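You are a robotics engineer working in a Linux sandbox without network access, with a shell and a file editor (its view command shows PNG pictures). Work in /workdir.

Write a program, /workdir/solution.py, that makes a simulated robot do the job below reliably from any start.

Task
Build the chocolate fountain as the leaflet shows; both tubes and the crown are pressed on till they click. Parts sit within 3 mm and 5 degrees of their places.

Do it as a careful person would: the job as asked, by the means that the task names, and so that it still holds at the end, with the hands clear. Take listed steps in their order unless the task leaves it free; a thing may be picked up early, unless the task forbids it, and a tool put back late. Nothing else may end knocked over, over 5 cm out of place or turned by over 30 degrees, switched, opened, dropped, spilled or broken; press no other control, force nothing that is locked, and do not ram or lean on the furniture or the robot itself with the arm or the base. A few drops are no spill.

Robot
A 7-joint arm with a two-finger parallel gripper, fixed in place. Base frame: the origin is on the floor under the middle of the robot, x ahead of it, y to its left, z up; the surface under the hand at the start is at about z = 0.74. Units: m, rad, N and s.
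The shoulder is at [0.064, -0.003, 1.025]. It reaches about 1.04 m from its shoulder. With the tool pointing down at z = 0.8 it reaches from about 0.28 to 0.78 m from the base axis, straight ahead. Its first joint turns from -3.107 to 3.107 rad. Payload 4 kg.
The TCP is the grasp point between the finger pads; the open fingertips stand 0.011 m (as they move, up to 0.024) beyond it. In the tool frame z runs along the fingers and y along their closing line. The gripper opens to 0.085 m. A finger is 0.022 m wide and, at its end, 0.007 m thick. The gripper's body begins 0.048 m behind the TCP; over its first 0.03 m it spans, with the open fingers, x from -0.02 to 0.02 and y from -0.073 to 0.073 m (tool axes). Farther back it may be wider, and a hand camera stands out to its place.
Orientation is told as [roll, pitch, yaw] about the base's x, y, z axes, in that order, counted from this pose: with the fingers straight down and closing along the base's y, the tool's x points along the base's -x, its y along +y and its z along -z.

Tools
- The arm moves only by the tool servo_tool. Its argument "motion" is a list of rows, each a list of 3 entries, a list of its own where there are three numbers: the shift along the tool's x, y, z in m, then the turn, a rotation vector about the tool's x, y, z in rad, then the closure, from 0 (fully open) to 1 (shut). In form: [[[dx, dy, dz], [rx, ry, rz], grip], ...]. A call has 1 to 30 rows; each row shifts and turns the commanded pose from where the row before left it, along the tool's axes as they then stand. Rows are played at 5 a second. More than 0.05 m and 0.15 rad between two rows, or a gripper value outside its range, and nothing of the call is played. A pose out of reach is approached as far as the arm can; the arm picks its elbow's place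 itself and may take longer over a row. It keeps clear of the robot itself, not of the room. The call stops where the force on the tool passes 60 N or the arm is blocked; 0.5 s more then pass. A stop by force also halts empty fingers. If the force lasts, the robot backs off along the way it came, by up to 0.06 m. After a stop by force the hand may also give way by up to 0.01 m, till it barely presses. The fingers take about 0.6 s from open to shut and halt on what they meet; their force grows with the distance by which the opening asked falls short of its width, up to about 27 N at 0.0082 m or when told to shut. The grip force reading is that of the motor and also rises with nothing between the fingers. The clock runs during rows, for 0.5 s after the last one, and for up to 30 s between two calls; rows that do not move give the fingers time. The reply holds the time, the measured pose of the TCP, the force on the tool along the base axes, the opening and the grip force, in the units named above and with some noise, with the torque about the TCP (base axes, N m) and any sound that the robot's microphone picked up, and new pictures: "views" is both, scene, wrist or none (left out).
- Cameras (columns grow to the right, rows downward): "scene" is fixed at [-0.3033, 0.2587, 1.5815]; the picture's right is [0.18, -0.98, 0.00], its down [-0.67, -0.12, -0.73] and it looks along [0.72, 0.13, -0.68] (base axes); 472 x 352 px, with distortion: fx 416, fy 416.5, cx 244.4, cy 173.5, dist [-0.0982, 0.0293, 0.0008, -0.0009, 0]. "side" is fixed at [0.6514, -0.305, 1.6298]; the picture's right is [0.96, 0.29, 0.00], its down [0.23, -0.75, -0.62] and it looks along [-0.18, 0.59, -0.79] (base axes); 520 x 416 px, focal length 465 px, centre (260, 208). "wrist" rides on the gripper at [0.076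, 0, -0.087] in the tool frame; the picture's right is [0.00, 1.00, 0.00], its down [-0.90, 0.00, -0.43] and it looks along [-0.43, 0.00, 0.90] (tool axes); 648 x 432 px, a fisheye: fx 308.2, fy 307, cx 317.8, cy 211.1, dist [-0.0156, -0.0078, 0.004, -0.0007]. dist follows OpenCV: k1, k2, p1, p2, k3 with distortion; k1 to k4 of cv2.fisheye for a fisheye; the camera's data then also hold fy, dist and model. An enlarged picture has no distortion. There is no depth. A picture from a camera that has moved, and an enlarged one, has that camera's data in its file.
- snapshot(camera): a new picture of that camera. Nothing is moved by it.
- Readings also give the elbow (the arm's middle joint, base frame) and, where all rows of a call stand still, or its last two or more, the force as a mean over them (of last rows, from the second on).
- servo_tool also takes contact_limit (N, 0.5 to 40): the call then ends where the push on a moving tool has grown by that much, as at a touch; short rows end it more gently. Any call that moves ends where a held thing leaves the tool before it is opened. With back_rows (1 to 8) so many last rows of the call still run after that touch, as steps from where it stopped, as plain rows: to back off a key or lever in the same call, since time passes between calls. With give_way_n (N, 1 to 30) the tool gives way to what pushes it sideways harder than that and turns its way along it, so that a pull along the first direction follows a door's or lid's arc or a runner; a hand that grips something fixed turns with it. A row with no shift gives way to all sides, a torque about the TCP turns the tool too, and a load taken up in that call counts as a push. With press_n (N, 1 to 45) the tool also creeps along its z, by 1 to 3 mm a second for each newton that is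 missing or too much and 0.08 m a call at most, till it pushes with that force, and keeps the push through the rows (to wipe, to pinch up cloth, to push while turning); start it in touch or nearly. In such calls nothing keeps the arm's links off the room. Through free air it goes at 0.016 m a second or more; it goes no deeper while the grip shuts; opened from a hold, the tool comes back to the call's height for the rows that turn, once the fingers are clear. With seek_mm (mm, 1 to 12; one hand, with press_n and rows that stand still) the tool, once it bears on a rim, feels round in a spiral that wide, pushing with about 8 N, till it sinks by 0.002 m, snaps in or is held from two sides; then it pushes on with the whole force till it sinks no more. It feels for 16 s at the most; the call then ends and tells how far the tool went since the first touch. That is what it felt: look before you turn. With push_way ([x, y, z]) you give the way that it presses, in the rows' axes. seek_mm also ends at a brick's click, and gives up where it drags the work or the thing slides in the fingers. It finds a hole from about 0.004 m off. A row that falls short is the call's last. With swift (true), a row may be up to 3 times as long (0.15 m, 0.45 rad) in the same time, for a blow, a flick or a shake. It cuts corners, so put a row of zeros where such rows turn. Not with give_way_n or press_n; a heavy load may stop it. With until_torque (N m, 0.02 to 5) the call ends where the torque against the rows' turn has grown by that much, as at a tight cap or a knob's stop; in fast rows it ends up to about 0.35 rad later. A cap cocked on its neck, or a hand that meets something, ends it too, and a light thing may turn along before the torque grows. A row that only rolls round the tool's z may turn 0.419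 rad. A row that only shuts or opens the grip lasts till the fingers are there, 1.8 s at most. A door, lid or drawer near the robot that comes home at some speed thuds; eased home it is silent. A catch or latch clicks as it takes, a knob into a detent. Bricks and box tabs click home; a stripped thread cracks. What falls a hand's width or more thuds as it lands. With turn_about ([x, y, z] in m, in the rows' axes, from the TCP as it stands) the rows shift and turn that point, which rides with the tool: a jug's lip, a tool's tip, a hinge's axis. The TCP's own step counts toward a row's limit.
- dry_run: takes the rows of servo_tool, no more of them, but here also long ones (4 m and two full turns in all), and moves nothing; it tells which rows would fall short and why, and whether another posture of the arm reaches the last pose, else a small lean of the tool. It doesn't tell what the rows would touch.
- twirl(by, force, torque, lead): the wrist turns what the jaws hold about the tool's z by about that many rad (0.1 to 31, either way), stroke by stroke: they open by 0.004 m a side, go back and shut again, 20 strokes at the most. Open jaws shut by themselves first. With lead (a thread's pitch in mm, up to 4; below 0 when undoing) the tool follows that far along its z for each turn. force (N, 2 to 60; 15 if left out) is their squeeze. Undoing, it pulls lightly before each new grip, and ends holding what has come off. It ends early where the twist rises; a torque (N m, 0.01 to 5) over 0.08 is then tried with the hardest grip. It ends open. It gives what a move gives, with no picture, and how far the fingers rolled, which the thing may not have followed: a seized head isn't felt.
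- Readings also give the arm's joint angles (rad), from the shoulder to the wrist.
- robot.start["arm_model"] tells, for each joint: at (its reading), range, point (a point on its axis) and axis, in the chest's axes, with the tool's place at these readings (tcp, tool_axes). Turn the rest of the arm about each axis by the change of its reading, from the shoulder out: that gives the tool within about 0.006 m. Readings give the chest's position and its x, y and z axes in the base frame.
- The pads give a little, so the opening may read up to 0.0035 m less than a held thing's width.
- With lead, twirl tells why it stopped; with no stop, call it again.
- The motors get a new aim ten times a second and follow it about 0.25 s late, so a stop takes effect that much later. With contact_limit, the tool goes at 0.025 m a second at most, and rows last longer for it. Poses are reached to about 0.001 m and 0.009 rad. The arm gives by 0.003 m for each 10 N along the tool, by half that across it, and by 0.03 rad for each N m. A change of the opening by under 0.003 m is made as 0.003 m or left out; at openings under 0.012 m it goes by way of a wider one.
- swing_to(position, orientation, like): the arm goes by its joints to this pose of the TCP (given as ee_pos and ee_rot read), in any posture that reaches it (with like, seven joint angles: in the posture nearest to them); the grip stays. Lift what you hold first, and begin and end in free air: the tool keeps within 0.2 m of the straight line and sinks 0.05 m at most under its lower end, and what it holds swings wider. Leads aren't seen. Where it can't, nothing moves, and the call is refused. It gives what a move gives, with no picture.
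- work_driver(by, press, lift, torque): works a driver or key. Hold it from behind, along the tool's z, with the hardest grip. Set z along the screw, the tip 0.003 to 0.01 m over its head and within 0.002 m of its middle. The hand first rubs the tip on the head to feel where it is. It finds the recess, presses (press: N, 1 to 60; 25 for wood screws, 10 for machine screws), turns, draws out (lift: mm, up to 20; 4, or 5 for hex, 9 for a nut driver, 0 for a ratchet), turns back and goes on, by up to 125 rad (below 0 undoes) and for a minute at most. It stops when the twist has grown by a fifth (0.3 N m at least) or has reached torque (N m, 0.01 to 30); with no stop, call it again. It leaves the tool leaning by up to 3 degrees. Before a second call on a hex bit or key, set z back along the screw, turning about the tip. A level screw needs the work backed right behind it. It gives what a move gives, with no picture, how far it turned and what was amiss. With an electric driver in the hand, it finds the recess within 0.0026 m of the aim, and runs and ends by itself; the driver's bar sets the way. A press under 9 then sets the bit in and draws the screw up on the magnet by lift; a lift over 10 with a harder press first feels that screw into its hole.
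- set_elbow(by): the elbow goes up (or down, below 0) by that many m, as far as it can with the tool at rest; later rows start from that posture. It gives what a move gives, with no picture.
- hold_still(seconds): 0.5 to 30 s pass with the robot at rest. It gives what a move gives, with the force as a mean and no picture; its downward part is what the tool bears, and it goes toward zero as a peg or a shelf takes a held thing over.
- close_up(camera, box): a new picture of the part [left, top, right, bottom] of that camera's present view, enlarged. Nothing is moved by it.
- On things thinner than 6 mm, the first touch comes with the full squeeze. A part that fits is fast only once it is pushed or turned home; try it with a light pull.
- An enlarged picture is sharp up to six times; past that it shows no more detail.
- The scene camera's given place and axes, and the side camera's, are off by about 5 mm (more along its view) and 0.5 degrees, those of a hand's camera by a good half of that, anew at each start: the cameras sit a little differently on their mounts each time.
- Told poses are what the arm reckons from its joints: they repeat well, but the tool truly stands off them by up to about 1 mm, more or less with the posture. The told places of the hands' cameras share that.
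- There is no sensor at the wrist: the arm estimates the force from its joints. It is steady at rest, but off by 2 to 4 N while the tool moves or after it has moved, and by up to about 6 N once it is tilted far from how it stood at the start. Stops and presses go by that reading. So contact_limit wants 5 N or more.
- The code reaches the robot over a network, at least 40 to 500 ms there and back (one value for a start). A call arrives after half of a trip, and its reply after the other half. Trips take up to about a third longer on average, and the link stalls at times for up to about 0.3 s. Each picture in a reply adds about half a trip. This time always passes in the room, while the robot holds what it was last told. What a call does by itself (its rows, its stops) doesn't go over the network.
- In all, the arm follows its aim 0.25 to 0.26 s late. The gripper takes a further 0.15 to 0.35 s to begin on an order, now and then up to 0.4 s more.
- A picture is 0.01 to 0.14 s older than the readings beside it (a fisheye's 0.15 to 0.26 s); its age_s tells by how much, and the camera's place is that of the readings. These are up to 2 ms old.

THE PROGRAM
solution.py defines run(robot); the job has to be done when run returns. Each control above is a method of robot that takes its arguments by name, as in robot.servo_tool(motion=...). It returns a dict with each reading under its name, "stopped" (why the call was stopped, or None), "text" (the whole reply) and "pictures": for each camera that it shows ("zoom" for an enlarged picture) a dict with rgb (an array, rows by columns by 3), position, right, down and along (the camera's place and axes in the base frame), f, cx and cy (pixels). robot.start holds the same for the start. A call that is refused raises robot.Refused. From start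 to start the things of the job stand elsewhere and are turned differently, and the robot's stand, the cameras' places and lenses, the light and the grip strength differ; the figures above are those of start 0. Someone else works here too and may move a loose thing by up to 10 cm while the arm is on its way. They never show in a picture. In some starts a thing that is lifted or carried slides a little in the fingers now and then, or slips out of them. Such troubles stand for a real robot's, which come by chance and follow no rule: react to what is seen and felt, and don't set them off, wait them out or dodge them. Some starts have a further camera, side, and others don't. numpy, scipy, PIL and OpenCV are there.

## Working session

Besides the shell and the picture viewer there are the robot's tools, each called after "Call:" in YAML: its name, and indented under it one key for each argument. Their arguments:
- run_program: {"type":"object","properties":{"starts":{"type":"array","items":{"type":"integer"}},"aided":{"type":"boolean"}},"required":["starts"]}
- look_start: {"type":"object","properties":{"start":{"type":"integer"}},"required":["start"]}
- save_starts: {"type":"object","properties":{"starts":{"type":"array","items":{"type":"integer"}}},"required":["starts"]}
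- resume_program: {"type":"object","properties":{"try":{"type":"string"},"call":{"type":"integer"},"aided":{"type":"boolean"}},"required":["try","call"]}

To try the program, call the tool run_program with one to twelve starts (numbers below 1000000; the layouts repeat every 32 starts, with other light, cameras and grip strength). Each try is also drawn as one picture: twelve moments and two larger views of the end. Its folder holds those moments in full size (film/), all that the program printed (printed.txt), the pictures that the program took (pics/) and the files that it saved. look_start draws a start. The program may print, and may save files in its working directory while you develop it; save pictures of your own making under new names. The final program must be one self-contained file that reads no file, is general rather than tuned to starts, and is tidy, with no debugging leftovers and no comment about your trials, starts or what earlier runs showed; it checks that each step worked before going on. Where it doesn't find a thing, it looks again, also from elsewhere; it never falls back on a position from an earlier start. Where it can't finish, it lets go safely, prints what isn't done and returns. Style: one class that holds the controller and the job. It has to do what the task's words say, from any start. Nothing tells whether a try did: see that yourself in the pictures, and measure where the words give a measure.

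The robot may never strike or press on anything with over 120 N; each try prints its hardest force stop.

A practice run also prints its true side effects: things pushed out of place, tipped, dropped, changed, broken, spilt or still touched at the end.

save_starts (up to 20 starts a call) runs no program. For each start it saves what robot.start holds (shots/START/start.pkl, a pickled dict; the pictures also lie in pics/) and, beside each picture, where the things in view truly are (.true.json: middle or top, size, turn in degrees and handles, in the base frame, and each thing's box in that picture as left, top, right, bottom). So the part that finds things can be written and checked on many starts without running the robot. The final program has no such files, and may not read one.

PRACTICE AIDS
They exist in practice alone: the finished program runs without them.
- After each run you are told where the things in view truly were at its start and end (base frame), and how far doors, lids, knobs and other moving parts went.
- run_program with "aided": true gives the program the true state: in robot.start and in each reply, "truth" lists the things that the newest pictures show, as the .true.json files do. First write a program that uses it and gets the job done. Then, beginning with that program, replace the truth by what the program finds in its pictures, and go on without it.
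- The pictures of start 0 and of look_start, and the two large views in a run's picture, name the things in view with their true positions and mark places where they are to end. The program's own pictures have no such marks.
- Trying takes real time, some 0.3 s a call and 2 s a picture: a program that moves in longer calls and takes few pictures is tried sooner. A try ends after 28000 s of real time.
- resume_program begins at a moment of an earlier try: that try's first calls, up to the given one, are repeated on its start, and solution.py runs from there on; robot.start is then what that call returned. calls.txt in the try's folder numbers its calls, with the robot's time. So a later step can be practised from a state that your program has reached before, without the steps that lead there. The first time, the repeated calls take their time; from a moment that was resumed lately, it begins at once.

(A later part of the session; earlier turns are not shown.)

```bash
cd /workdir && cat dev/p3_vision.py
```

```text
# ---------------------------------------------------------------- pictures

def camera_pose(picture):
    pose = shift(picture['position'])
    pose[:3, :3] = Rotation.from_matrix(np.column_stack([picture[k] for k in ('right', 'down', 'along')])).as_matrix()
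    return pose


def make_view(picture, mount):
    """A picture with its lens, its corrected pose and its colour gradients."""
    fisheye = picture.get('model') == 'fisheye'
    rgb = cv2.GaussianBlur(np.asarray(picture['rgb'], np.float32), (0, 0), 0.7 if fisheye else 1.2)
    down, right = np.gradient(rgb, axis=(0, 1))
    tensor = np.dstack([(a * b).sum(axis=2) for a, b in ((right, right), (right, down), (down, down))])
    grain = max(np.sqrt(np.median(tensor[..., 0] + tensor[..., 2])), 0.4)
    return SimpleNamespace(pose=camera_pose(picture) @ mount, rgb=rgb, tensor=tensor / np.float32(grain ** 2),
                           focal=np.array([picture['f'], picture.get('fy') or picture['f']]),
                           centre=np.array([picture['cx'], picture['cy']]), size=np.array(rgb.shape[1::-1]),
                           lens=picture['dist'] if fisheye else None)


def project(view, points):
    ray = (points - view.pose[:3, 3]) @ view.pose[:3, :3]
    if view.lens is None:
        return ray[..., :2] / np.maximum(ray[..., 2:], 1e-3) * view.focal + view.centre
    off = norm(ray[..., :2]) + 1e-12
    angle = np.arctan2(off, ray[..., 2])
    angle = angle * np.polyval([*view.lens[::-1], 1], np.minimum(angle, 1.2) ** 2)
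    return ray[..., :2] * (angle / off)[..., None] * view.focal + view.centre


def in_frame(view, pixels):
    inside = ((pixels > 2) & (pixels < view.size - 3)).all(axis=-1)
    return inside if view.lens is None else inside & (norm((pixels - view.centre) / view.focal) < 1.0)


def sample(image, pixels):
    return cv2.remap(image, pixels.astype(np.float32), None, cv2.INTER_LINEAR)


def silhouette(view, points):
    return cv2.convexHull(np.int32(np.rint(project(view, points))))


def open_area(view, clouds):
    """A mask of the picture that is 1 where none of the convex clouds is in the way."""
    pixels = np.dstack(np.meshgrid(*map(np.arange, view.size)))
    area = np.float32(in_frame(view, pixels))
    for cloud in clouds:
        cv2.fillConvexPoly(area, silhouette(view, cloud), 0)
    return cv2.erode(area, np.ones((9, 9)))


def find_edges(view, points, directions, reach):
    """Looks across each model edge; gives the normals, the strength of the edges met and their offsets."""
    pixels = project(view, points)
    along = project(view, points + 1e-4 * directions) - pixels
    u, v = (along / (norm(along)[:, None] + 1e-12)).T
    normals = np.column_stack([-v, u])
    offsets = np.arange(-reach, reach + 1.0)
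    xx, xy, yy = sample(view.tensor, pixels[:, None] + offsets[:, None] * normals[:, None]).transpose(2, 1, 0)
    across = np.maximum(xx * v * v - 2 * xy * u * v + yy * u * u, 0)
    strength = np.maximum(np.sqrt(across) - 2 * np.sqrt(np.maximum(xx + yy - across, 0)) - 0.5, 0).T
    across = np.sqrt(across).T
    left, right = np.roll(across, 1, axis=1), np.roll(across, -1, axis=1)
    peak = (across > left) & (across >= right)
    peak[:, [0, -1]] = False
    offsets = offsets + peak * (right - left) / (2 * np.maximum(2 * across - left - right, 1e-6))
    return normals, peak * strength / (strength + 1.5), offsets


def slopes(view, points, normals, pivot, freedom):
    """How far each edge moves across itself in the picture for each of the allowed twists."""
    moves = freedom[:, None, :3] + np.cross(freedom[:, None, 3:], points - pivot)
    return ((project(view, points + 1e-3 * moves) - project(view, points)) * normals).sum(axis=-1).T * 1e3


def match(view, shown, pose, pivot, freedom):
    """Moves a model till its edges lie on the picture's.

    shown(pose) gives the model's visible edges. The rows of freedom are the twists about the pivot by which
    the pose may be off. Gives the pose, the share of the edges that were met and the pose's spread.
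    """
    random = np.random.default_rng(0)
    state = np.zeros(len(freedom))
    prior = np.eye(len(freedom))
    width, rounds = np.inf, 0
    while rounds < 4:
        points, directions = shown(twisted(pose, state @ freedom, pivot))
        if len(points) < 16:
            return SimpleNamespace(pose=pose, score=0.0, count=0, spread=prior)
        normals, strength, offsets = find_edges(view, points, directions, 4)
        slope = slopes(view, points, normals, pivot, freedom)
        width = min(width / 2.2, np.sqrt((slope ** 2).sum(axis=1).mean()))
        if width > 1:
            reach, blur = int(2.5 * width) + 3, int(width / 5) * 2 + 3
            strength = find_edges(view, points, directions, reach)[1]
            strength = uniform_filter1d(maximum_filter1d(strength, blur), blur)
            spread = inv(slope.T @ slope / (len(points) * width ** 2) + prior)
            steps = random.multivariate_normal(0 * state, spread, 300 * len(state))
            steps[0] = 0
            column = np.clip(np.rint(steps @ slope.T) + reach, 0, 2 * reach).astype(int)
            merit = strength[np.arange(len(points)), column].mean(axis=1) - 0.002 * norm(state + steps) ** 2
            state = state + steps[merit.argmax()]
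            continue
        rounds += 1
        pull = strength * np.exp(-(offsets / (3.0 - 0.4 * rounds)) ** 2)
        pick = np.arange(len(points)), pull.argmax(axis=1)
        weight = pull[pick] * 40 / len(points)
        spread = inv(slope.T @ (slope * weight[:, None]) + prior)
        state = state + spread @ (slope.T @ (weight * offsets[pick]) - state)
    return SimpleNamespace(pose=twisted(pose, state @ freedom, pivot), score=pull[pick].mean(), count=len(points),
                           spread=spread)


def freedom(x=0.0, y=0.0, z=0.0, roll=0.0, pitch=0.0, yaw=0.0, frame=np.eye(4)):
    """Twists along and about a frame's axes, in mm and degrees."""
    sizes = np.array([x * MM, y * MM, z * MM, roll * DEG, pitch * DEG, yaw * DEG])
    return (np.diag(sizes) @ np.kron(np.eye(2), frame[:3, :3].T))[sizes > 0]


def solve_mount(cameras, spots, height):
    """The camera's true seat, from one point of known height as seen from several told camera poses.

    Gives the correction to the told pose, the point and the largest miss.
    """
    rows, values = [np.diag([0.1, 0.1, 0.1, 0.04, 0.04, 0.04, 0, 0, 0.5])], [np.r_[np.zeros(8), 0.5 * height]]
    for camera, spot in zip(cameras, spots):
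        axes, seen = camera[:3, :3], carry(inv(camera), spot[None])[0]
        rows.append(np.hstack([axes, axes @ np.cross(np.eye(3), seen).T, -np.eye(3)]))
        values.append(-spot)
    rows, values = np.vstack(rows), np.concatenate(values)
    result = np.linalg.lstsq(rows, values, rcond=None)[0]
    return shift(result[:3]) @ turn(result[3:6]), result[6:], np.abs(rows @ result - values)[9:].max()


def plan_view(view, height, cell):
    """The picture laid out on a level plane below the camera: the plane's points, their colours and which are seen."""
    steps = np.arange(-0.45, 0.45, cell)
    points = np.dstack([*np.meshgrid(view.pose[0, 3] + steps, view.pose[1, 3] + steps),
                        np.full((len(steps),) * 2, TABLE + height)])
    pixels = project(view, points)
    return points, sample(view.rgb, pixels), sample(view.open, pixels) > 0.5


def ring_votes(view, part, floor):
    """How well a circle of the part's size fits the picture's edges at each point of the table."""
    cell = 0.0016
    points, rgb, seen = plan_view(view, floor + part.ring[1] * MM, cell)
    down, right = np.gradient(rgb, axis=(0, 1))
    field = ((right + 1j * down) ** 2).sum(axis=2)
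    field *= seen / (np.abs(field) + 6)
    steps = np.arange(-int(part.ring[0] * MM / cell) - 3, int(part.ring[0] * MM / cell) + 4) * cell
    offset = steps + 1j * steps[:, None]
    kernel = np.exp(-((np.abs(offset) - part.ring[0] * MM) / 0.002) ** 2)
    kernel = kernel / kernel.sum() * np.exp(2j * np.angle(offset))
    votes = sum(cv2.filter2D(np.float32(f), -1, np.float32(k))
                for f, k in ((field.real, kernel.real), (field.imag, kernel.imag)))
    return points, votes


def tint_votes(view, part, tilt):
    """How much a patch of the part's outline stands out in its colour, at each point of the table."""
    cell, size = 0.003, 71
    points, rgb, seen = plan_view(view, middle(part, resting(part, (0, 0), tilt))[2] - TABLE, cell)
    tint = np.log(rgb + 8) @ np.float32(part.tint)
    tint = np.clip(tint - np.median(tint[seen]), 0, 0.5) * seen
    votes = []
    for yaw in np.arange(0, 180, 15 if np.sin(tilt) > 0.5 else 180) * DEG:
        corners = np.int32(np.rint(carry(resting(part, (0, 0), tilt, yaw), part.cloud)[:, :2] / cell)) + size // 2
        inside = cv2.fillConvexPoly(np.zeros((size, size), np.float32), cv2.convexHull(corners), 1)
        around = cv2.dilate(inside, np.ones((7, 7))) - inside
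        votes.append(cv2.filter2D(tint, -1, inside / inside.sum() - around / around.sum()))
    return points, np.max(votes, axis=0)


def hints(view, part, floor=0.0):
    """Places on the table where the picture hints at the part, the likeliest first."""
    found = []
    for tilt in np.array(part.rests) * DEG:
        points, votes = ring_votes(view, part, floor) if part.tint is None else tint_votes(view, part, tilt)
        peaks = (votes == maximum_filter(votes, 15)) & (votes > (0.55 if part.tint is None else 0.1))
        found += zip(votes[peaks], points[peaks])
    return [point for _, point in sorted(found, key=lambda entry: -entry[0])]


def leaflet_pose(view):
    """The pose at which the leaflet's front is most clearly brighter than what lies around it."""
    foot, ridge = np.array([-0.0965, 0, 0]), 0.265 * Z
    rim = [(foot + y * Y, np.array([0.02, 0, 0.02]), -0.02 * X) for y in np.linspace(-0.18, 0.18, 9)]
    rim += [(foot + (ridge - foot) * t + 0.21 * side, -0.02 * side, 0.02 * side)
            for t in np.linspace(0.1, 0.7, 5) for side in (Y, -Y)]
    probes = np.array([[point + inward, point + outward] for point, inward, outward in rim]).reshape(-1, 3)
    image = np.log(cv2.GaussianBlur(cv2.dilate(view.rgb, np.ones((3, 3))).sum(axis=2), (0, 0), 3) + 20)
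    centre = np.array([np.arctan2(*view.pose[1::-1, 3]), 0.9, 0])
    for span in ([1.2, 0.3, 0.8], [0.1, 0.06, 0.2]):
        trials = centre + np.random.default_rng(0).uniform(-1, 1, (20000, 3)) * span
        poses = turn(Z, trials[:, 0]) @ shift(trials[:, 1:2] * X + TABLE * Z) @ turn(Z, trials[:, 2])
        pixels = project(view, carry(poses, probes))
        light, seen = sample(image, pixels), sample(view.open, pixels)
        votes = (np.clip(light[:, ::2] - light[:, 1::2], -0.4, 0.4) * seen[:, ::2] * seen[:, 1::2]).sum(axis=1)
        centre = trials[votes.argmax()]
    return poses[votes.argmax()]
```

```bash
cd /workdir && sed -n 1,450p dev/p4_job.py
```

```text
# ---------------------------------------------------------------- grips

HAND_MARGINS = np.array([1, 2, 2, 1, 2, 2, 3, 6, 6, 6, 6]) * MM  # the least room for each box of the hand
HAND_COMFORT = np.array([4, 6, 5, 4, 6, 5, 10, 25, 25, 25, 25]) * MM  # the further room that is worth having
GRIPS = [(0.016, 0.009, 0.0), (0.007, 0.009, 0.8), (0.007, 0.005, 1.6)]  # spare opening, depth past the axis, cost
SWING = np.array([0.8, 0.6, 1.0, 0.9, 1.2, 0.9, 2.2])  # the most that each joint turns in one swing
LOOKOUTS = [(0, 0.62), (-30, 0.55), (35, 0.55), (0, 0.36), (-22, 0.8), (32, 0.38), (-32, 0.38), (20, 0.78),
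            (60, 0.55), (-60, 0.55)]  # bearing in degrees from the base's, and distance
FOUND = {RED: 0.35, CREAM: 0.35, WOOD: 0.5, None: 0.42}  # the share of its edges by which a part is known, by tint
STILL_THERE = 0.22  # the share that is enough where the part is expected
HEAD_BEARING, HEAD_HEIGHT = 1.42, 1.395  # beyond this bearing, the forearm has to stay under the robot's head
STANDOFF = 0.09
LIFT = 0.06
TOUCH = 7  # N
HARDEST_PUSH = 40  # N
ATTEMPTS = 8


def require(condition, trouble):
    if not condition:
        raise RuntimeError(trouble)


def grip_pose(part, lean, depth):
    """The tool's pose in the part's frame, leaning from the part's axis, with the pads on the part's band."""
    low, high, width = np.array(part.band) * MM
    sin, cos = np.sin(lean), np.cos(lean)
    across = -0.008 * sin if high - low < 0.015 else 0.0
    room = (high - low) / 2 - (0.011 - abs(across)) * abs(sin)
    along = fingertip(width) - min(depth, room / max(cos, 0.01))
    return shift((low + high) / 2 * Z) @ turn(Y, -lean) @ turn(X, np.pi) @ shift([-across, 0, -along])


def seat_pose(part, base):
    return base @ shift(part.seat * MM * Z)


def upright(pose):
    return pose[2, 2] > 0.9


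class FountainBuilder:
    """Finds the parts, then takes them one by one and seats them on the base."""

    def __init__(self, robot):
        self.robot = robot
        self.read(robot.start)
        model = robot.start['arm_model']
        points = np.array(model['point'] + [model['tcp']]) @ robot.start['chest axes'] + robot.start['chest position']
        self.shoulder = np.r_[points[0, :2], points[1, 2]]
        self.links = norm(np.diff(points[[1, 3, 5, 7]], axis=0))
        self.limits = np.array(model['range'])
        self.lens = make_view(robot.start['pictures']['wrist'], np.eye(4))
        self.camera = inv(self.tool) @ self.lens.pose
        self.mount = np.eye(4)
        self.aim = self.tool
        self.closure = 0.0
        self.heading = self.bearing(self.tool[:3, 3])
        self.things = {part.name: part for part in (BASE, STAND, LEAFLET, *STEPS)}
        self.places = {}
        self.last_seen = []
        self.surveys = 0
        self.strictness = 1.0
        self.vacated = []
        self.built = []
        self.held = None
        self.grip = None
        self.origin = None
        self.opening = 0.0
        self.snaps = 0
        self.pops = 0
        self.pin_yaw = None
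        self.auger_is_loose = False

    # ------------------------------------------------------------ moving

    def read(self, reply):
        self.reply = reply
        self.tool = (shift(reply['ee_pos']) @ turn(Rotation.from_euler('xyz', reply['ee_rot']).as_rotvec())
                     @ turn(Y, np.pi))
        self.joints = np.array(reply['joint angles'])
        self.gap = reply['finger_gap']
        return reply

    def listen(self, reply):
        """Counts the joints that click home and those that come loose again."""
        self.snaps += str(reply.get('heard')).count('snap')
        self.pops += str(reply.get('heard')).count('pop')
        return reply

    def act(self, control, **arguments):
        """Runs one control and notices if the held part has left the fingers."""
        reply = self.read(self.listen(control(**arguments)))
        if self.held and reply['stopped']:
            self.read(self.listen(self.robot.hold_still(seconds=0.5)))
        if self.held and self.gap < self.held.band[2] * MM * 0.6:
            part, self.held, self.aim = self.held, None, self.tool
            self.last_seen.append(self.tool[:3, 3])
            raise RuntimeError(f'the {part.name} slipped out of the fingers')
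        return reply

    def pause(self, seconds=0.5):
        return self.act(self.robot.hold_still, seconds=seconds)

    def set_gap(self, gap):
        self.closure = float(np.clip(1 - gap / 0.085, 0, 1))
        self.act(self.robot.servo_tool, motion=[[[0, 0, 0], [0, 0, 0], self.closure]] * 4)

    def glide(self, target, step=0.015, **options):
        """Moves the tool straight to the target; tells whether it got there without a stop."""
        way = inv(self.aim) @ target
        count = int(max(norm(way[:3, 3]) / step, norm(rotvec(way)) / 0.08)) + 1
        twist = rotvec(way) / count
        rows = [[(way[:3, 3] @ turn(twist, index)[:3, :3] / count).tolist(), twist.tolist(), self.closure]
                for index in range(count)]
        for first in range(0, count, 30):
            stopped = self.act(self.robot.servo_tool, motion=rows[first:first + 30], **options)['stopped']
            self.aim = self.tool if stopped else target
            if stopped:
                return False
        return True

    def nudge(self, way, step=0.015, **options):
        return self.glide(shift(way) @ self.aim, step, **options)

    def settle_at(self, target, focus=0 * Z):
        """Takes out what is left of the way to a target close by, as measured at a point of the tool frame."""
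        for _ in range(5):
            miss = carry(target, focus[None])[0] - carry(self.tool, focus[None])[0]
            if norm(rotvec(inv(self.tool) @ target)) > 0.014:
                self.glide(target @ inv(self.tool) @ self.aim, step=0.004)
            elif norm(miss * [1, 1, 0.5]) > 0.45 * MM:
                self.nudge(0.7 * miss, step=0.004)
            else:
                return

    def bearing(self, point):
        return np.arctan2(point[1] - self.shoulder[1], point[0] - self.shoulder[0])

    def forward(self, joints):
        """Tool poses for joint angles."""
        pose = shift(self.shoulder)
        for index, axis in enumerate((Z, Y, -Z, Y, -Z, Y, -Z)):
            pose = pose @ turn(axis, joints[..., index])
            if index % 2:
                pose = pose @ shift(self.links[index // 2] * Z)
        return pose @ turn(Z, np.pi)

    def inverse(self, tools):
        """Joint angles, elbow up, for tool poses."""
        upper, lower, hand = self.links
        wrist = tools[..., :3, 3] - hand * tools[..., :3, 2] - self.shoulder
        elbow = np.arccos(np.clip((norm(wrist) ** 2 - upper ** 2 - lower ** 2) / (2 * upper * lower), -1, 1))
        swing = np.arctan2(wrist[..., 1], wrist[..., 0])
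        lift = (np.arctan2(norm(wrist[..., :2]), wrist[..., 2])
                - np.arctan2(lower * np.sin(elbow), upper + lower * np.cos(elbow)))
        rest = turn(Y, -lift - elbow) @ turn(Z, -swing) @ tools
        return np.stack([swing, lift, 0 * lift, elbow, -np.arctan2(rest[..., 1, 2], rest[..., 0, 2]),
                         np.arccos(np.clip(rest[..., 2, 2], -1, 1)), np.arctan2(rest[..., 2, 1], rest[..., 2, 0])], -1)

    def meets_head(self, joints):
        forearm = (self.shoulder[2] + self.links[0] * np.cos(joints[..., 1])
                   + self.links[1] / 2 * np.cos(joints[..., 1] + joints[..., 3]))
        return (joints[..., 0] > HEAD_BEARING) & (forearm > HEAD_HEIGHT)

    def strain(self, paths):
        """How awkward each path of tool poses is for the arm; infinite where it cannot follow."""
        joints = self.inverse(paths)
        slack = np.minimum(joints - self.limits[:, 0], self.limits[:, 1] - joints)
        slack[..., 1::2] = np.minimum(slack[..., 1::2], joints[..., 1::2] - [-0.4, 0.25, 0.1])
        slack = slack.min(axis=(-1, -2))
        jump = np.abs(np.diff(joints, axis=-2, prepend=joints[..., :1, :])).max(axis=(-1, -2))
        cost = 4 * np.maximum(0.4 - slack, 0) + 0.1 * np.abs(joints[..., [4, 6]]).max(axis=-2).sum(axis=-1) + 0.5 * jump
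        return np.where((slack > 0.08) & (jump < 1.0) & ~self.meets_head(joints).any(axis=-1), cost, np.inf)

    def obstacles(self, without=()):
        clouds = [carry(pose, self.things[name].cloud) for name, pose in self.places.items() if name not in without]
        return np.vstack([PEDESTAL + self.shoulder, *clouds])

    def room(self, tool, gap, points, load=None):
        """The distance from each box of the hand, and from a load (part, grip), to the table and the points."""
        boxes = hand_boxes(gap)
        near = carry(inv(tool), points[norm(points - tool[:3, 3] + 0.1 * tool[:3, 2]) < 0.3])
        outside = np.maximum(np.maximum(boxes[:, :1] - near, near - boxes[:, 1:]), 0)
        room = np.minimum(np.sqrt((outside ** 2).sum(axis=-1).min(axis=1, initial=1)),
                          (boxes * tool[2, :3]).min(axis=1).sum(axis=1) + tool[2, 3] - TABLE)
        if load:
            part, grip = load
            near = carry(inv(grip), near)
            outside = [norm(near[:, :2]) - part.radius, np.abs(near[:, 2] - part.height / 2) - part.height / 2]
            room = np.r_[room, min(np.hypot(*np.maximum(outside, 0)).min(initial=1),
                                   clearance(part, tool @ grip))]
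        return room

    def crowding(self, path, gap, points):
        """How close the hand comes to things along a path; infinite where it would touch."""
        room = np.ones(len(HAND_MARGINS))
        for tool in path:
            room = np.minimum(room, self.room(tool, gap, points) - HAND_MARGINS)
            if room.min() < 0:
                return np.inf
        return 0.5 * ((1 - np.minimum(room / HAND_COMFORT, 1)) ** 2).sum()

    def easiest(self, paths, gap, points):
        """The cost and index of the best of several paths."""
        strain = self.strain(paths)
        best = np.inf, None
        for index in np.argsort(strain):
            if strain[index] >= best[0]:
                break
            best = min(best, (strain[index] + self.crowding(paths[index], gap, points), index), key=lambda b: b[0])
        return best

    def route(self, goal):
        """Postures that lead to the goal posture with the arm raised over what is in the way, if there are any."""
        points, load, start = self.obstacles(), self.load(), self.joints
        margins = [0.7 * self.room(self.forward(end), self.gap, points, load).min() for end in (start, goal)]
        raised = 0.12 * np.eye(7)[1]
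        for first, second in sorted(np.ndindex(7, 7), key=lambda pair: max(pair) + sum(pair)):
            corners = [start, start - first * raised, goal - second * raised, goal]
            if (first and self.meets_head(corners[1])) or (second and self.meets_head(corners[2])):
                continue
            tools = self.forward(np.vstack([np.linspace(a, b, 2 + int(np.abs(b - a).max() / 0.05))
                                            for a, b in zip(corners, corners[1:])]))
            needed = np.min([margin + 0.25 * norm(tools[:, :3, 3] - end[:3, 3])
                             for margin, end in zip(margins, tools[[0, -1]])], axis=0, initial=0.035)
            if all(self.room(tool, self.gap, points, load).min() >= need for tool, need in zip(tools, needed)):
                return [a + (b - a) * share for a, b in zip(corners, corners[1:])
                        for share in np.linspace(0, 1, 1 + int(np.ceil((np.abs(b - a) / SWING).max())))[1:]]
        return None

    def travel(self, target):
        """Swings through free air to the target, rising first where there is no other way."""
        goal = self.inverse(target)
        stops = self.route(goal)
        while stops is None:
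            require(self.tool[2, 3] < TABLE + 0.36 and self.nudge(0.07 * Z), 'there is no free way for the arm')
            stops = self.route(goal)
        for joints in stops[:-1]:
            self.swing(self.forward(joints), joints)
        self.swing(target, goal)
        self.pause()

    def swing(self, target, joints):
        """Swings by the joints to the target, or steers the tool along that way where the swing is refused."""
        angles = Rotation.from_matrix((target @ turn(Y, np.pi))[:3, :3]).as_euler('xyz')
        try:
            arrived = not self.act(self.robot.swing_to, position=target[:3, 3].tolist(),
                                   orientation=angles.tolist(), like=joints.tolist())['stopped']
            self.aim = target if arrived else self.tool
        except self.robot.Refused:
            way = self.forward(np.linspace(self.joints, joints, 2 + int(np.abs(joints - self.joints).max() / 0.3)))
            arrived = all(self.glide(pose, step=0.03) for pose in [*way[1:-1], target])
        require(arrived, 'the arm was stopped on its way')

    # ------------------------------------------------------------ seeing

    def view_from(self, tool):
        return SimpleNamespace(**{**vars(self.lens), 'pose': tool @ self.camera @ self.mount})

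    def snapshot(self):
        """The hand camera's view, with a mask of what the hand and its load leave open."""
        view = make_view(self.listen(self.robot.snapshot(camera='wrist'))['pictures']['wrist'], self.mount)
        clouds = list(box_corners(hand_boxes(self.gap)[:7]))
        if self.held:
            clouds.append(carry(self.grip, self.held.cloud))
        view.open = open_area(view, [carry(self.tool, cloud) for cloud in clouds])
        return view

    def zoom(self, points):
        """An enlarged picture of the points."""
        view = self.view_from(self.tool)
        pixels = project(view, points)
        low, high = pixels.min(axis=0), pixels.max(axis=0)
        half = np.clip((high - low).max() / 2, 54, 200)
        centre = np.clip((low + high) / 2, half, view.size - half)
        box = np.rint([*(centre - half), *(centre + half)]).astype(int).tolist()
        return make_view(self.listen(self.robot.close_up(camera='wrist', box=box))['pictures']['zoom'], self.mount)

    def zoom_on(self, part, pose, margin=0.015):
        cloud = carry(pose, part.cloud)
        return self.zoom(np.vstack([cloud + margin * way for way in (X, -X, Y, -Y)]))

    def visible(self, view, tool, part, pose):
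        """The part's edges that are in the picture and hidden neither by the hand nor by other things."""
        eye = view.pose[:3, 3]
        points, directions = outline(part, pose, eye)
        keep = in_frame(view, project(view, points))
        keep &= ~behind(hand_boxes(self.gap)[:8], carry(inv(tool), points), carry(inv(tool), eye[None])[0])
        others = [(other, self.places[other.name]) for other in (BASE, *self.built)
                  if other.name in self.places and upright(pose) and part is not self.held
                  and norm(self.places[other.name][:2, 3] - pose[:2, 3]) < 0.02]
        for other, place in others + ([(self.held, tool @ self.grip)] if self.held else []):
            if other is not part:
                keep &= ~covered(other, carry(inv(place), points + 0.002 * (eye - points) / norm(eye - points)[:, None]),
                                 carry(inv(place), eye[None])[0])
        return points[keep], directions[keep]

    def fit(self, view, part, pose, play, pivot=None):
        return match(view, lambda moved: self.visible(view, self.tool, part, moved), pose,
                     middle(part, pose) if pivot is None else pivot, play)

    def fit_at_rest(self, view, part, pose, reach=5.0):
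        """Fits a part that rests near the pose, on the table or on something else."""
        if clearance(part, pose) > 0.02:
            return self.fit(view, part, pose, freedom(2, 2, 4, 2, 2))
        lying = abs(pose[2, 2]) < 0.9
        play = freedom(reach, reach, 1.5, yaw=8 if lying or part is STAND else 0)
        if part is AUGER:
            play = np.vstack([play, freedom(yaw=25, frame=pose)])
        return self.fit(view, part, on_table(part, pose), play)

    def identify(self, view, place, tint):
        """The loose part of this colour that fits best where the place is seen, with its fit."""
        sight = (place - view.pose[:3, 3]) / (place[2] - view.pose[2, 3]) * (tint is not None)
        fits = []
        for part in (BASE, STAND, *STEPS):
            if part.tint == tint and part not in self.built:
                for tilt in np.array(part.rests) * DEG:
                    spot = place + sight * (middle(part, resting(part, place, tilt))[2] - place[2])
                    yaws = range(0, 360, 20) if np.sin(tilt) > 0.5 else range(0, 90, 15) if part is STAND else [0]
                    spins = range(0, 360, 90) if part is AUGER else [0]
                    fits += [(part, self.fit_at_rest(view, part, resting(part, spot, tilt, yaw * DEG)
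                                                     @ turn(Z, spin * DEG), 7.0))
                             for yaw in yaws for spin in spins]
        return max(fits, key=lambda entry: entry[1].score * min(entry[1].count / 100, 1))

    def missing(self):
        return [part for part in (BASE, STAND, *STEPS)
                if part.name not in self.places and part is not self.held and part not in self.built]

    def taken(self, view, place):
        """Whether the place, as seen in the view, lies on a thing that is known."""
        spot = project(view, place)
        for name, pose in self.places.items():
            if cv2.pointPolygonTest(silhouette(view, carry(pose, self.things[name].cloud)), spot.tolist(), False) > 0:
                return True
        return False

    def is_near(self, place):
        """Whether a place is within the arm's reach and near enough to the base to hold one of its parts."""
        base = self.places.get(BASE.name, shift(place))
        return 0.22 < norm(place[:2]) < 1.1 and norm(place[:2] - base[:2, 3]) < 0.75

    def search(self, view):
        """Looks closely at whatever hints at a missing part in the present view."""
        if LEAFLET.name not in self.places:
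            found = self.fit(view, LEAFLET, leaflet_pose(view), freedom(15, 15, 2, yaw=4))
            if found.score > 0.5 and found.count > 40:
                self.note(LEAFLET, found.pose)
        tried = []
        for wanted in self.missing():
            if wanted is AUGER and not self.auger_is_loose:
                continue
            begun = wanted is BASE and self.built
            places = [place for place in (hints(view, BASIN, BASE_TOP) if begun else hints(view, wanted))
                      if self.is_near(place) and not self.taken(view, place)]
            for place in places[:5]:
                if wanted.name in self.places or self.taken(view, place) or any(
                        tint == wanted.tint and norm(project(view, place) - pixel) < 8 for tint, pixel in tried):
                    continue
                if begun:
                    self.note(BASE, shift(place))
                    self.check_fountain(FOUND[RED] * self.strictness)
                elif wanted.tint or self.identify(view, place, None)[1].score > 0.28:
                    tried.append((wanted.tint, project(view, place)))
                    close = self.zoom(place + circle(max(wanted.radius, 0.065) + 0.02, 0, 12))
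                    part, found = self.identify(close, place, wanted.tint)
                    if part is AUGER and upright(found.pose):
                        stand = self.identify(close, middle(STAND, found.pose), WOOD)[1]
                        if stand.score > FOUND[WOOD] * self.strictness:
                            part, found, self.auger_is_loose = STAND, stand, False
                    if found.score > FOUND[part.tint] * self.strictness:
                        self.note(part, found.pose)

    def note(self, part, pose):
        """Records where a part is; the fountain moves with its base, and the auger with its stand."""
        if part is BASE:
            pose = shift([*pose[:2, 3], TABLE]) @ turn(Z, self.pin_yaw or 0.0)
            self.places.update({other.name: seat_pose(other, pose) for other in self.built})
            self.heading = self.bearing(pose[:3, 3])
        if part is STAND and not self.auger_is_loose:
            self.places[AUGER.name] = pose @ shift(0.008 * Z)
        self.places[part.name] = pose

    def forget(self, part):
        """Records that a part is not where it was."""
        self.last_seen.append(middle(part, self.places.pop(part.name)))
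        if part is BASE:
            self.pin_yaw = None
        for thing in self.built if part is BASE else [AUGER] if part is STAND and not self.auger_is_loose else []:
            self.places.pop(thing.name, None)

    def viewpoint(self, place, height):
        """A tool pose, if any, from which the place shows beyond the fingers and what they hold."""
        ahead = (22 if self.held else 9) * DEG + np.arctan2(self.camera[0, 2], self.camera[2, 2])
        spot = shift([*place[:2], TABLE]) @ turn(Z, self.bearing(place))
        options = [(lean * DEG, up) for lean in (22, 10, 34, 0, 46, -12) for up in (0, 0.05, -0.05, 0.1, -0.1, 0.15)]
        tools = np.array([spot @ shift((height + up) * (Z - np.tan(lean + ahead) * X)) @ turn(Y, -lean)
                          @ turn(X, np.pi) @ shift(-self.camera[:3, 3]) for lean, up in options])
        costs = self.strain(tools[:, None]) + [abs(lean - 22 * DEG) + 6 * abs(up) for lean, up in options]
        points = self.obstacles()
        return next((tool for tool in tools[np.argsort(costs)[:np.isfinite(costs).sum()]]
                     if self.room(tool, self.gap, points, self.load()).min() > 0.04), None)

    def overlook(self, place, height=0.42):
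        tool = self.viewpoint(place, height)
        require(tool is not None, 'there is no room to look from')
        self.travel(tool)

    def look_for_missing(self, place):
        if self.missing() and self.bearing(place) < 2.0 and self.viewpoint(place, 0.5) is not None:
            self.overlook(place, 0.5)
            self.search(self.snapshot())

    def survey(self):
        """Looks over the table, first where something has gone missing, till every part is found."""
        if self.missing() and not self.held:
            self.set_gap(0)
        skew = 10 * np.sin(2.4 * self.surveys)
        self.surveys += 1
        while self.last_seen:
            self.look_for_missing(self.last_seen.pop())
        for angle, distance in LOOKOUTS:
            angle = self.heading + (angle + skew) * DEG
            self.look_for_missing(self.shoulder + distance * np.array([np.cos(angle), np.sin(angle), 0]))
        self.strictness = max(0.9 * self.strictness, 0.7) if self.missing() else 1.0

    def find(self, *parts):
        """Makes sure that the places of these parts are known."""
        if self.last_seen or any(part.name not in self.places for part in parts):
            self.survey()
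        for part in parts:
            require(part.name in self.places, f'the {part.name} is nowhere to be seen')

    def calibrate(self):
        """Works out how the camera really sits on the hand by looking at the base with the wrist turned."""
        self.find(BASE)
        top = self.places[BASE.name][:3, 3] + BASE_TOP * Z
        looks = [(0.2, -1.5), (0.1, -2.0), (0.1, 0.0), (0.1, 2.0), (0.2, 1.5)]
        paths = np.array([[shift(top) @ turn(Z, self.bearing(top)) @ turn(Y, -lean) @ turn(X, np.pi)
                           @ shift(-distance * Z) @ turn(Z, spin) for distance, spin in looks]
                          for lean in np.array([0, 8, -8, 16, 24, 32]) * DEG])
        cameras, spots = [], []
        for tool in paths[np.argmax(np.isfinite(self.strain(paths[:, :, None]).sum(axis=1)))]:
            self.travel(tool)
            view = self.zoom_on(BASE, self.places[BASE.name])
            found = self.fit(view, BASE, self.places[BASE.name], freedom(7, 7, 5))
```

```bash
cd /workdir && sed -n 451,900p dev/p4_job.py
```

```text
            if found.score < STILL_THERE:
                self.forget(BASE)
                raise RuntimeError('the base is no longer where it was')
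            cameras.append(view.pose @ inv(self.mount))
            spots.append(carry(cameras[-1] @ inv(view.pose) @ found.pose, BASE_TOP * Z[None])[0])
        mount, top, miss = solve_mount(cameras, spots, TABLE + BASE_TOP)
        require(miss < 2 * MM, 'the looks at the base do not agree')
        self.mount = mount
        self.note(BASE, shift(top))

    def find_pin(self):
        """Measures how the square pin is turned."""
        if not self.held:
            self.set_gap(0.085)
        yaws = []
        for height, aside in ((0.28, 0.0), (0.31, 0.02), (0.31, -0.02), (0.34, 0.0)):
            self.overlook(self.places[BASE.name][:3, 3] + aside * Y, height + 0.12 * bool(self.held))
            require(self.check_fountain(), 'the fountain is no longer where it was')
            base = self.places[BASE.name]
            view = self.zoom(carry(base, PIN.cloud))
            found = max((self.fit(view, PIN, base @ turn(Z, yaw * DEG), freedom(1, 1, 1, yaw=8))
                         for yaw in range(0, 90, 10)), key=lambda fit: fit.score)
            yaw = np.exp(4j * np.arctan2(found.pose[1, 0], found.pose[0, 0]))
            agreeing = [other for other in yaws if abs(np.angle(yaw / other)) < 4 * 3 * DEG]
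            if agreeing:
                self.pin_yaw = np.angle(yaw + agreeing[0]) / 4
                return self.note(BASE, base)
            yaws.append(yaw)
        raise RuntimeError('the turn of the pin cannot be made out')

    def fountain_edges(self, view, tool, base):
        edges = [self.visible(view, tool, part, seat_pose(part, base))
                 for part in (BASE, *self.built) if part is not AUGER]
        return tuple(np.vstack(column) for column in zip(*edges))

    def fit_fountain(self):
        """Fits all that is built so far in an enlarged picture; None where too little of it shows."""
        base = self.places[BASE.name]
        points = self.fountain_edges(self.view_from(self.tool), self.tool, base)[0]
        if len(points) < 60:
            return None
        view = self.zoom(np.vstack([points + 0.012 * way for way in (X, -X, Y, -Y)]))
        return match(view, lambda moved: self.fountain_edges(view, self.tool, moved), base, base[:3, 3],
                     freedom(4, 4, 1))

    def check_fountain(self, least=STILL_THERE):
        """Measures the fountain's place anew from where the camera is; tells whether it was there."""
        found = self.fit_fountain()
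        if found and found.score > least:
            self.note(BASE, found.pose)
        else:
            self.forget(BASE)
        return BASE.name in self.places

    def measure(self, part):
        """Measures a loose part's pose anew from where the camera is."""
        in_stand = part is AUGER and not self.auger_is_loose
        thing = STAND if in_stand else part
        view = self.zoom(np.vstack([carry(self.places[one.name], one.cloud) + 0.015 * way
                                    for one in (part, thing) for way in (X, -X, Y, -Y)]))
        found = self.fit_at_rest(view, thing, self.places[thing.name])
        if found.score > STILL_THERE:
            self.note(thing, found.pose)
            if not in_stand:
                return found.pose
            found = max((self.fit(view, AUGER, self.places[AUGER.name] @ turn(Z, spin * DEG),
                                  freedom(1, 1, 1, 0.7, 0.7)) for spin in range(0, 360, 90)), key=lambda fit: fit.score)
            if found.score > STILL_THERE:
                self.note(AUGER, found.pose)
                return found.pose
            thing, self.auger_is_loose = AUGER, True
        self.forget(thing)
        raise RuntimeError(f'the {thing.name} is no longer where it was')

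    def locate(self, part):
        """Makes sure that the part, and the things around it, are where they are thought to be."""
        self.find(BASE, part)
        self.overlook(middle(part, self.places[part.name]))
        view = self.snapshot()
        for thing in (STAND, *STEPS):
            pose = self.places.get(thing.name)
            if pose is None or thing in self.built or (thing is AUGER and not self.auger_is_loose):
                continue
            found = self.fit_at_rest(view, thing, pose)
            whole = len(outline(thing, pose, view.pose[:3, 3])[0])
            if found.count < 0.6 * whole or norm(pose[:2, 3] - view.pose[:2, 3]) > 0.35:
                continue
            if found.score < FOUND[thing.tint]:
                found = self.fit_at_rest(self.zoom_on(thing, pose), thing, pose)
            if found.score > STILL_THERE:
                self.note(thing, found.pose)
            else:
                self.forget(thing)
        self.search(view)
        self.find(BASE, part)

    def check_grip(self, fresh=False):
        """Measures how the held part sits in the fingers; an earlier measure stands unless the part has slid."""
        part, pose = self.held, self.tool @ self.grip
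        view = self.zoom_on(part, pose, 0.012)
        pivot = carry(pose, np.mean(part.band[:2]) * MM * Z[None])[0]
        still = self.fit(view, part, pose, freedom(0.03, 0.03, 0.03, frame=self.tool))
        play = freedom(3, 0.5, 3, 0.5, 3, 0.5, frame=self.tool)
        found = max((self.fit(view, part, twisted(pose, np.r_[np.zeros(3), pitch * DEG * self.tool[:3, 1]], pivot),
                              play, pivot) for pitch in (0, -8, 8, -16, 16)), key=lambda fit: fit.score)
        if found.score > max(STILL_THERE, still.score * (1.0 if fresh else 1.2)):
            self.grip = inv(self.tool) @ found.pose

    # ------------------------------------------------------------ planning

    def load(self):
        return (self.held, self.grip) if self.held else None

    def clear_height(self):
        """The height at which a part's foot passes over the fountain."""
        return TABLE + max(part.seat * MM + part.height for part in (BASE, *self.built)) + 0.04

    def rise(self, part, pose):
        """How far a part has to be lifted from the pose to come free."""
        return max(self.clear_height() - pose[2, 3], 0.03) if clearance(part, pose) > 0.05 else LIFT

    def seats(self, part):
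        """The poses that the part may have in the fountain."""
        return seat_pose(part, self.places[BASE.name]) @ turn(Z, np.arange(0, 360, 90 if part is AUGER else 10) * DEG)

    def parkings(self, part, pose):
        """Poses like this one, turned every way, at the free places that the wide parts have left on the table."""
        points = self.obstacles([part.name])
        reach = np.hypot(part.radius, part.height / 2) + 0.015
        return [np.array([on_table(part, shift(spot) @ turn(Z, yaw) @ shift(-middle(part, pose)) @ pose)
                          for yaw in np.arange(0, 360, 10) * DEG])
                for spot in self.vacated if norm(points[:, :2] - spot[:2]).min() > reach]

    def plan_put(self, part, grip, gap, goals):
        """The cost of putting the part at one of the goals with this grip, and the best of them."""
        tools = goals @ inv(grip)
        paths = np.stack([shift(self.rise(part, goals[0]) * Z) @ tools, shift(0.04 * Z) @ tools, tools,
                          tools @ shift(-STANDOFF / 2 * Z), tools @ shift(-STANDOFF * Z)], axis=1)
        cost, index = self.easiest(paths, gap, self.obstacles([part.name]))
        return cost, None if index is None else goals[index]

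    def plan_take(self, part, pose, goals):
        """The best grip (the part's pose in the tool frame) and opening for moving the part to a goal, if any."""
        standing = abs(pose[2, 2]) > 0.9
        level = 0.0 if standing else np.arctan2(pose[2, 1], pose[2, 0])
        spins = turn(Z, level + np.arange(0, 360, 10) * DEG)
        options = [(lean, style) for lean in np.arange(-175, 180, 5) * DEG for style in GRIPS]
        holds = np.vstack([spins @ grip_pose(part, lean, style[1]) for lean, style in options])
        tools = pose @ holds
        paths = np.stack([tools, tools @ shift(-STANDOFF / 2 * Z), shift(self.rise(part, pose) * Z) @ tools,
                          tools @ shift(-STANDOFF * Z)], axis=1)
        costs = self.strain(paths) + np.repeat([1.5 * abs(lean) + 0.3 * (lean < 0 and standing) + style[2]
                                                for lean, style in options], len(spins))
        costs += 3 * np.abs(tools[:, 2, 1]) + 0.9 * np.arccos(np.clip(-tools[:, 2, 2], -1, 1)) * (not upright(pose))
        costs[(tools[:, 2, 2] > -0.4 * (clearance(part, pose) < 0.05)) | (np.abs(tools[:, 2, 1]) > 0.55)] = np.inf
        points = np.vstack([self.obstacles([part.name]), carry(pose, part.cloud)])
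        all_round = upright(goals[0]) and part is not AUGER
        best, choice, putting = np.inf, None, {}
        for index in np.argsort(costs):
            if costs[index] >= best - 0.2:
                break
            gap = part.band[2] * MM + options[index // len(spins)][1][0]
            key = index // len(spins) if all_round else index
            if np.isfinite(putting.get(key, 0)):
                cost = costs[index] + self.crowding(paths[index], gap, points)
                if cost < best and key not in putting:
                    putting[key] = self.plan_put(part, inv(holds[index]), gap, goals)[0]
                if cost + putting.get(key, 0) < best:
                    best, choice = cost + putting[key], (inv(holds[index]), gap)
        return choice

    # ------------------------------------------------------------ handling

    def take(self, part, grip, gap):
        """Grips the part and lifts it."""
        self.travel(self.places[part.name] @ inv(grip) @ shift(-STANDOFF * Z))
        self.opening = gap
        self.set_gap(gap)
        for back in (0.04, 0.0, None):
            before = self.places[part.name]
            pose = self.measure(part)
            if part is AUGER and not self.auger_is_loose:
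                grip = grip @ turn(Z, np.round(rotvec(inv(before) @ pose)[2] / (90 * DEG)) * 90 * DEG)
            if back is not None:
                tool = pose @ inv(grip) @ shift(-back * Z)
                require(self.glide(tool, step=0.005, contact_limit=TOUCH + 1),
                        f'the hand met something on its way to the {part.name}')
            if back == 0:
                self.settle_at(tool)
        require(norm((pose @ inv(grip) - self.tool)[:3, 3]) < 0.004, f'the {part.name} has shifted')
        self.set_gap(0)
        require(abs(self.gap - part.band[2] * MM) < 0.004, f'the fingers did not close on the {part.name}')
        self.held, self.grip, self.origin = part, inv(self.tool) @ pose, self.places.pop(part.name)
        self.auger_is_loose |= part is AUGER
        if part.radius > 0.045 and clearance(part, pose) < 0.02:
            self.vacated.append(middle(part, pose))
        self.nudge(self.rise(part, pose) * Z, step=0.01)
        self.check_grip(fresh=True)

    def height_over(self, goal):
        return (self.tool @ self.grip)[2, 3] - goal[2, 3]

    def line_up(self, goal, height):
        """The tool pose that holds the part at this height over the goal."""
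        return shift(height * Z) @ goal @ inv(self.grip)

    def look_past_load(self, hover):
        """Measures the fountain's place from as near to the hover pose as the load does not hide it."""
        part = BASIN if self.built else BASE
        place = self.places[part.name]
        offsets = sorted(0.04 * (np.array(list(np.ndindex(11, 11, 3))) - [5, 5, 0]), key=norm)
        points = self.obstacles()
        for tool in shift(offsets) @ hover:
            if np.isfinite(self.strain(tool[None])):
                edges = self.visible(self.view_from(tool), tool, part, place)[0]
                if ((norm(edges[:, :2] - place[:2, 3]) > 0.055).sum() > 90
                        and self.room(tool, self.gap, points, self.load()).min() > 0.03):
                    self.travel(tool)
                    break
        else:
            self.overlook(place[:3, 3])
        require(self.check_fountain(), 'the fountain is no longer where it was')

    def bring_over_fountain(self, part):
        """Holds the part over its seat, clear of the fountain; gives the pose that it is to have there."""
        self.find(BASE)
        if part is AUGER and self.pin_yaw is None:
            self.find_pin()
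        goal = self.plan_put(part, self.grip, self.opening, self.seats(part))[1]
        if goal is None:
            self.put_down()
            raise RuntimeError(f'the {part.name} cannot be seated with this grip')
        hover = self.rise(part, goal)
        self.look_past_load(self.line_up(goal, hover))
        goal[:2, 3] = self.places[BASE.name][:2, 3]
        self.check_grip()
        if norm((self.line_up(goal, hover) - self.tool)[:3, 3]) > 0.015:
            self.travel(self.line_up(goal, hover))
            self.check_grip()
        self.glide(self.line_up(goal, hover), step=0.005)
        return goal

    def sink(self, goal, height):
        """Lowers the held part straight down to this height over the goal; tells whether nothing held it up."""
        for limit in (TOUCH, TOUCH + 3):
            if self.nudge((height - self.height_over(goal)) * Z, step=0.003, contact_limit=limit):
                return True
            if self.height_over(goal) < max(height, 0) + 0.004:
                break
        return False

    def pass_gate(self, part, goal, gate):
        """Leads the held part into the close fit that begins at this height, feeling around for it if need be."""
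        trials = [np.eye(4)] + list(shift(circle(1.8 * MM, 0, 6)[[0, 3, 1, 4, 2, 5]]))
        if part is AUGER:
            trials[1:1] = turn(Z, np.array([10, -10, 20, -20, 30, -30, 40, -40]) * DEG)
        depth = 0.01 if part is AUGER else 0.006
        for trial in trials:
            require(self.glide(self.line_up(goal @ trial, gate + 0.005), step=0.005, contact_limit=TOUCH),
                    f'the {part.name} caught on the fountain')
            self.check_grip()
            self.settle_at(self.line_up(goal @ trial, gate + 0.005), self.grip[:3, 3])
            if self.sink(goal, gate - depth) or self.height_over(goal) < gate - depth + MM:
                return goal @ turn(rotvec(trial))
            self.nudge((gate + 0.005 - self.height_over(goal)) * Z, step=0.003)
            if trial is trials[0]:
                found = self.fit_fountain()
                require(not found or found.score > STILL_THERE, 'the fountain does not seem to be where it was')
        raise RuntimeError(f'the {part.name} caught on the fountain')

    def seat(self, part):
        """Brings the held part over the fountain, lowers it onto its seat and lets go of it."""
        goal = self.bring_over_fountain(part)
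        snaps = self.snaps
        for gate in part.gates:
            goal = self.pass_gate(part, goal, gate * MM)
        require(not self.sink(goal, -0.012), f'the {part.name} met no seat')
        require(self.height_over(goal) < 0.006, f'the {part.name} caught on the fountain')
        if part.clicks:
            self.press_home(part, HARDEST_PUSH)
            self.grip = inv(self.tool) @ goal
            require(self.snaps > snaps or part is CROWN, f'the {part.name} did not click')
        self.let_go(goal)

    def loose_joints(self):
        """How many joints of what is built, and of the part in the hand, are not fast."""
        return max(sum(part.clicks for part in (*self.built, self.held) if part) - self.snaps + self.pops, 0)

    def press_home(self, part, hardest):
        """Pushes down, a little harder each time, till all joints have clicked or the fingers slide."""
        push, height = self.reply['ft_force'][2], self.tool[2, 3]
        step = 0.001 if part is CROWN else 0.002
        for _ in range(25):
            if not self.loose_joints() or self.reply['ft_force'][2] - push > hardest or height - self.tool[2, 3] > 0.008:
                break
            self.nudge(-step * Z, step=0.001)

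    def ease_off(self):
        if self.tool[2, 3] - self.aim[2, 3] > 0.0015:
            self.nudge((self.tool[2, 3] - self.aim[2, 3]) * Z, step=0.003)

    def let_go(self, pose):
        """Eases off, opens the fingers and draws the hand back from the part, which is now at the pose."""
        self.ease_off()
        self.places[self.held.name] = pose
        self.held = None
        self.set_gap(self.opening)
        self.glide(self.aim @ shift(-STANDOFF * Z), step=0.01)

    def press_on(self, part, gap, height, hardest):
        """Presses on a part of the fountain with the fingertips, which meet it at this height over its foot."""
        self.find(BASE)
        hold = shift((height + fingertip(gap)) * Z) @ turn(X, np.pi)
        above = shift((self.clear_height() - TABLE - part.seat * MM - height) * Z)
        tools = self.seats(part) @ hold
        strain = self.strain(np.stack([tools, above @ tools], axis=1))
        require(np.isfinite(strain.min()), f'the {part.name} cannot be reached')
        self.travel(above @ tools[strain.argmin()])
        self.opening = gap
        self.set_gap(gap)
        require(self.check_fountain(), 'the fountain is no longer where it was')
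        tool = self.seats(part)[strain.argmin()] @ hold
        require(self.glide(shift(0.008 * Z) @ tool, step=0.005, contact_limit=TOUCH), 'the hand met the fountain')
        self.settle_at(shift(0.008 * Z) @ tool)
        require(not self.nudge(-0.022 * Z, step=0.003, contact_limit=TOUCH), f'the fingers missed the {part.name}')
        self.press_home(part, hardest)
        self.ease_off()
        self.nudge((above @ tool - self.aim)[2, 3] * Z, step=0.005)

    def secure(self):
        """Presses again where a click is missing: on the small tier for the tubes, and on the crown's rim."""
        for part, gap, height, hardest in ((SMALL_TIER, 0.062, 0.01, 30), (CROWN, 0.043, 0.024, 16)) * 2:
            if part in self.built and self.loose_joints():
                self.press_on(part, gap, height, hardest)
        require(not self.loose_joints(), 'a joint has not clicked')

    def put_down(self, goals=None):
        """Sets the held part down on the table: at one of the goals, else on a free place or where it was."""
        part = self.held
        choices = [goals] if goals is not None else self.parkings(part, self.origin)
        if goals is None and clearance(part, self.origin) < 0.02:
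            choices = [self.origin[None]] + choices
        plans = [self.plan_put(part, self.grip, self.opening, choice) for choice in choices]
        goal = next((goal for _, goal in plans if goal is not None), None)
        require(goal is not None, f'there is no place to put the {part.name} down')
        self.travel(self.line_up(goal, LIFT))
        self.check_grip()
        self.glide(self.line_up(goal, 0.02), step=0.005, contact_limit=TOUCH)
        self.sink(goal, -0.006)
        require(self.height_over(goal) < 0.006, f'something is in the way of the {part.name}')
        self.let_go(goal)
        self.auger_is_loose &= not (part is AUGER and clearance(part, goal) > 0.004)

    def move_closer(self, part):
        """Moves a part that no grip would bring to its seat to a place from where one does."""
        pose = self.places[part.name]
        for goals in self.parkings(part, pose):
            for first in range(0, len(goals), 6):
                plan = (self.plan_take(part, goals[first + 1], self.seats(part))
                        and self.plan_take(part, pose, goals[first:first + 3]))
                if plan:
                    self.take(part, *plan)
                    return self.put_down(goals[first:first + 3])
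        raise RuntimeError(f'the {part.name} cannot be reached')

    def draw_back(self):
        """Takes the hand out from among the things: straight up with a load, else backwards with the fingers open."""
        if self.held:
            self.nudge(max(self.clear_height() - (self.tool @ self.grip)[2, 3], 0) * Z, step=0.008)
        elif self.tool[2, 3] < self.clear_height() + 0.06:
            self.set_gap(max(self.opening, self.gap))
            self.glide(self.aim @ shift(-STANDOFF * Z), step=0.01)

    # ------------------------------------------------------------ the job

    def is_seated(self, part):
        """Whether the present view shows the part on its seat; records it if it shows it somewhere close by."""
        seat = self.places.get(part.name, self.seats(part)[0])
        view = self.zoom_on(part, seat)
        found = max((self.fit(view, part, seat @ turn(Z, spin * DEG), freedom(1.5, 1.5, 3, 1.5, 1.5))
                     for spin in range(0, 360, 90 if part is AUGER else 360)), key=lambda fit: fit.score)
        off = middle(part, found.pose) - middle(part, self.seats(part)[0])
        return found.score > STILL_THERE and np.abs(off).max() < 0.003 and found.pose[2, 2] > np.cos(4 * DEG)

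    def check_seated(self, part):
        """Looks at the part that was just let go, from elsewhere too if need be."""
        for height, aside in ((None, 0), (0.26, 0.05), (0.3, -0.08)):
            if height:
                self.overlook(self.places[BASE.name][:3, 3] + aside * Y, part.seat * MM + part.height + height)
                require(self.check_fountain(), 'the fountain is no longer where it was')
            if self.is_seated(part):
                return self.built.append(part)
        raise RuntimeError(f'the {part.name} does not sit right')

    def add(self, part):
        """Does one step of the leaflet."""
        if not self.held:
            if part is AUGER and self.pin_yaw is None:
                self.find(BASE)
                self.find_pin()
            self.locate(part)
            plan = self.plan_take(part, self.places[part.name], self.seats(part))
            if not plan:
                self.move_closer(part)
                self.locate(part)
                plan = self.plan_take(part, self.places[part.name], self.seats(part))
                require(plan, f'the {part.name} cannot be reached')
            self.take(part, *plan)
        self.seat(part)
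        self.check_seated(part)

    def insist(self, step, *arguments):
        """Runs a step, drawing back and starting it anew after a mishap; tells whether it got done."""
        for attempt in range(ATTEMPTS):
            try:
                if attempt:
                    self.draw_back()
                if self.held and attempt % 3 == 2:
                    self.put_down()
                step(*arguments)
                return True
            except (RuntimeError, self.robot.Refused) as trouble:
                print(f'Mishap: {trouble}.')
        return False

    def withdraw(self):
        """Frees the hand and takes it well above the table."""
        if self.held:
            self.draw_back()
            self.put_down()
        self.nudge(max(TABLE + 0.36 - self.tool[2, 3], 0) * Z, step=0.02)

    def build(self):
        self.withdraw()
        if self.insist(self.calibrate):
            for part in STEPS:
                if not self.insist(self.add, part):
                    break
                if part in (SMALL_TIER, CROWN):
                    self.insist(self.secure)
        self.insist(self.withdraw)
        undone = [f'the {part.name} is not in place' for part in STEPS if part not in self.built]
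        undone += ['a joint has not clicked'] * bool(self.loose_joints())
        print(f"Not done: {', '.join(undone)}." if undone else 'The fountain is built.')


def run(robot):
    FountainBuilder(robot).build()
```

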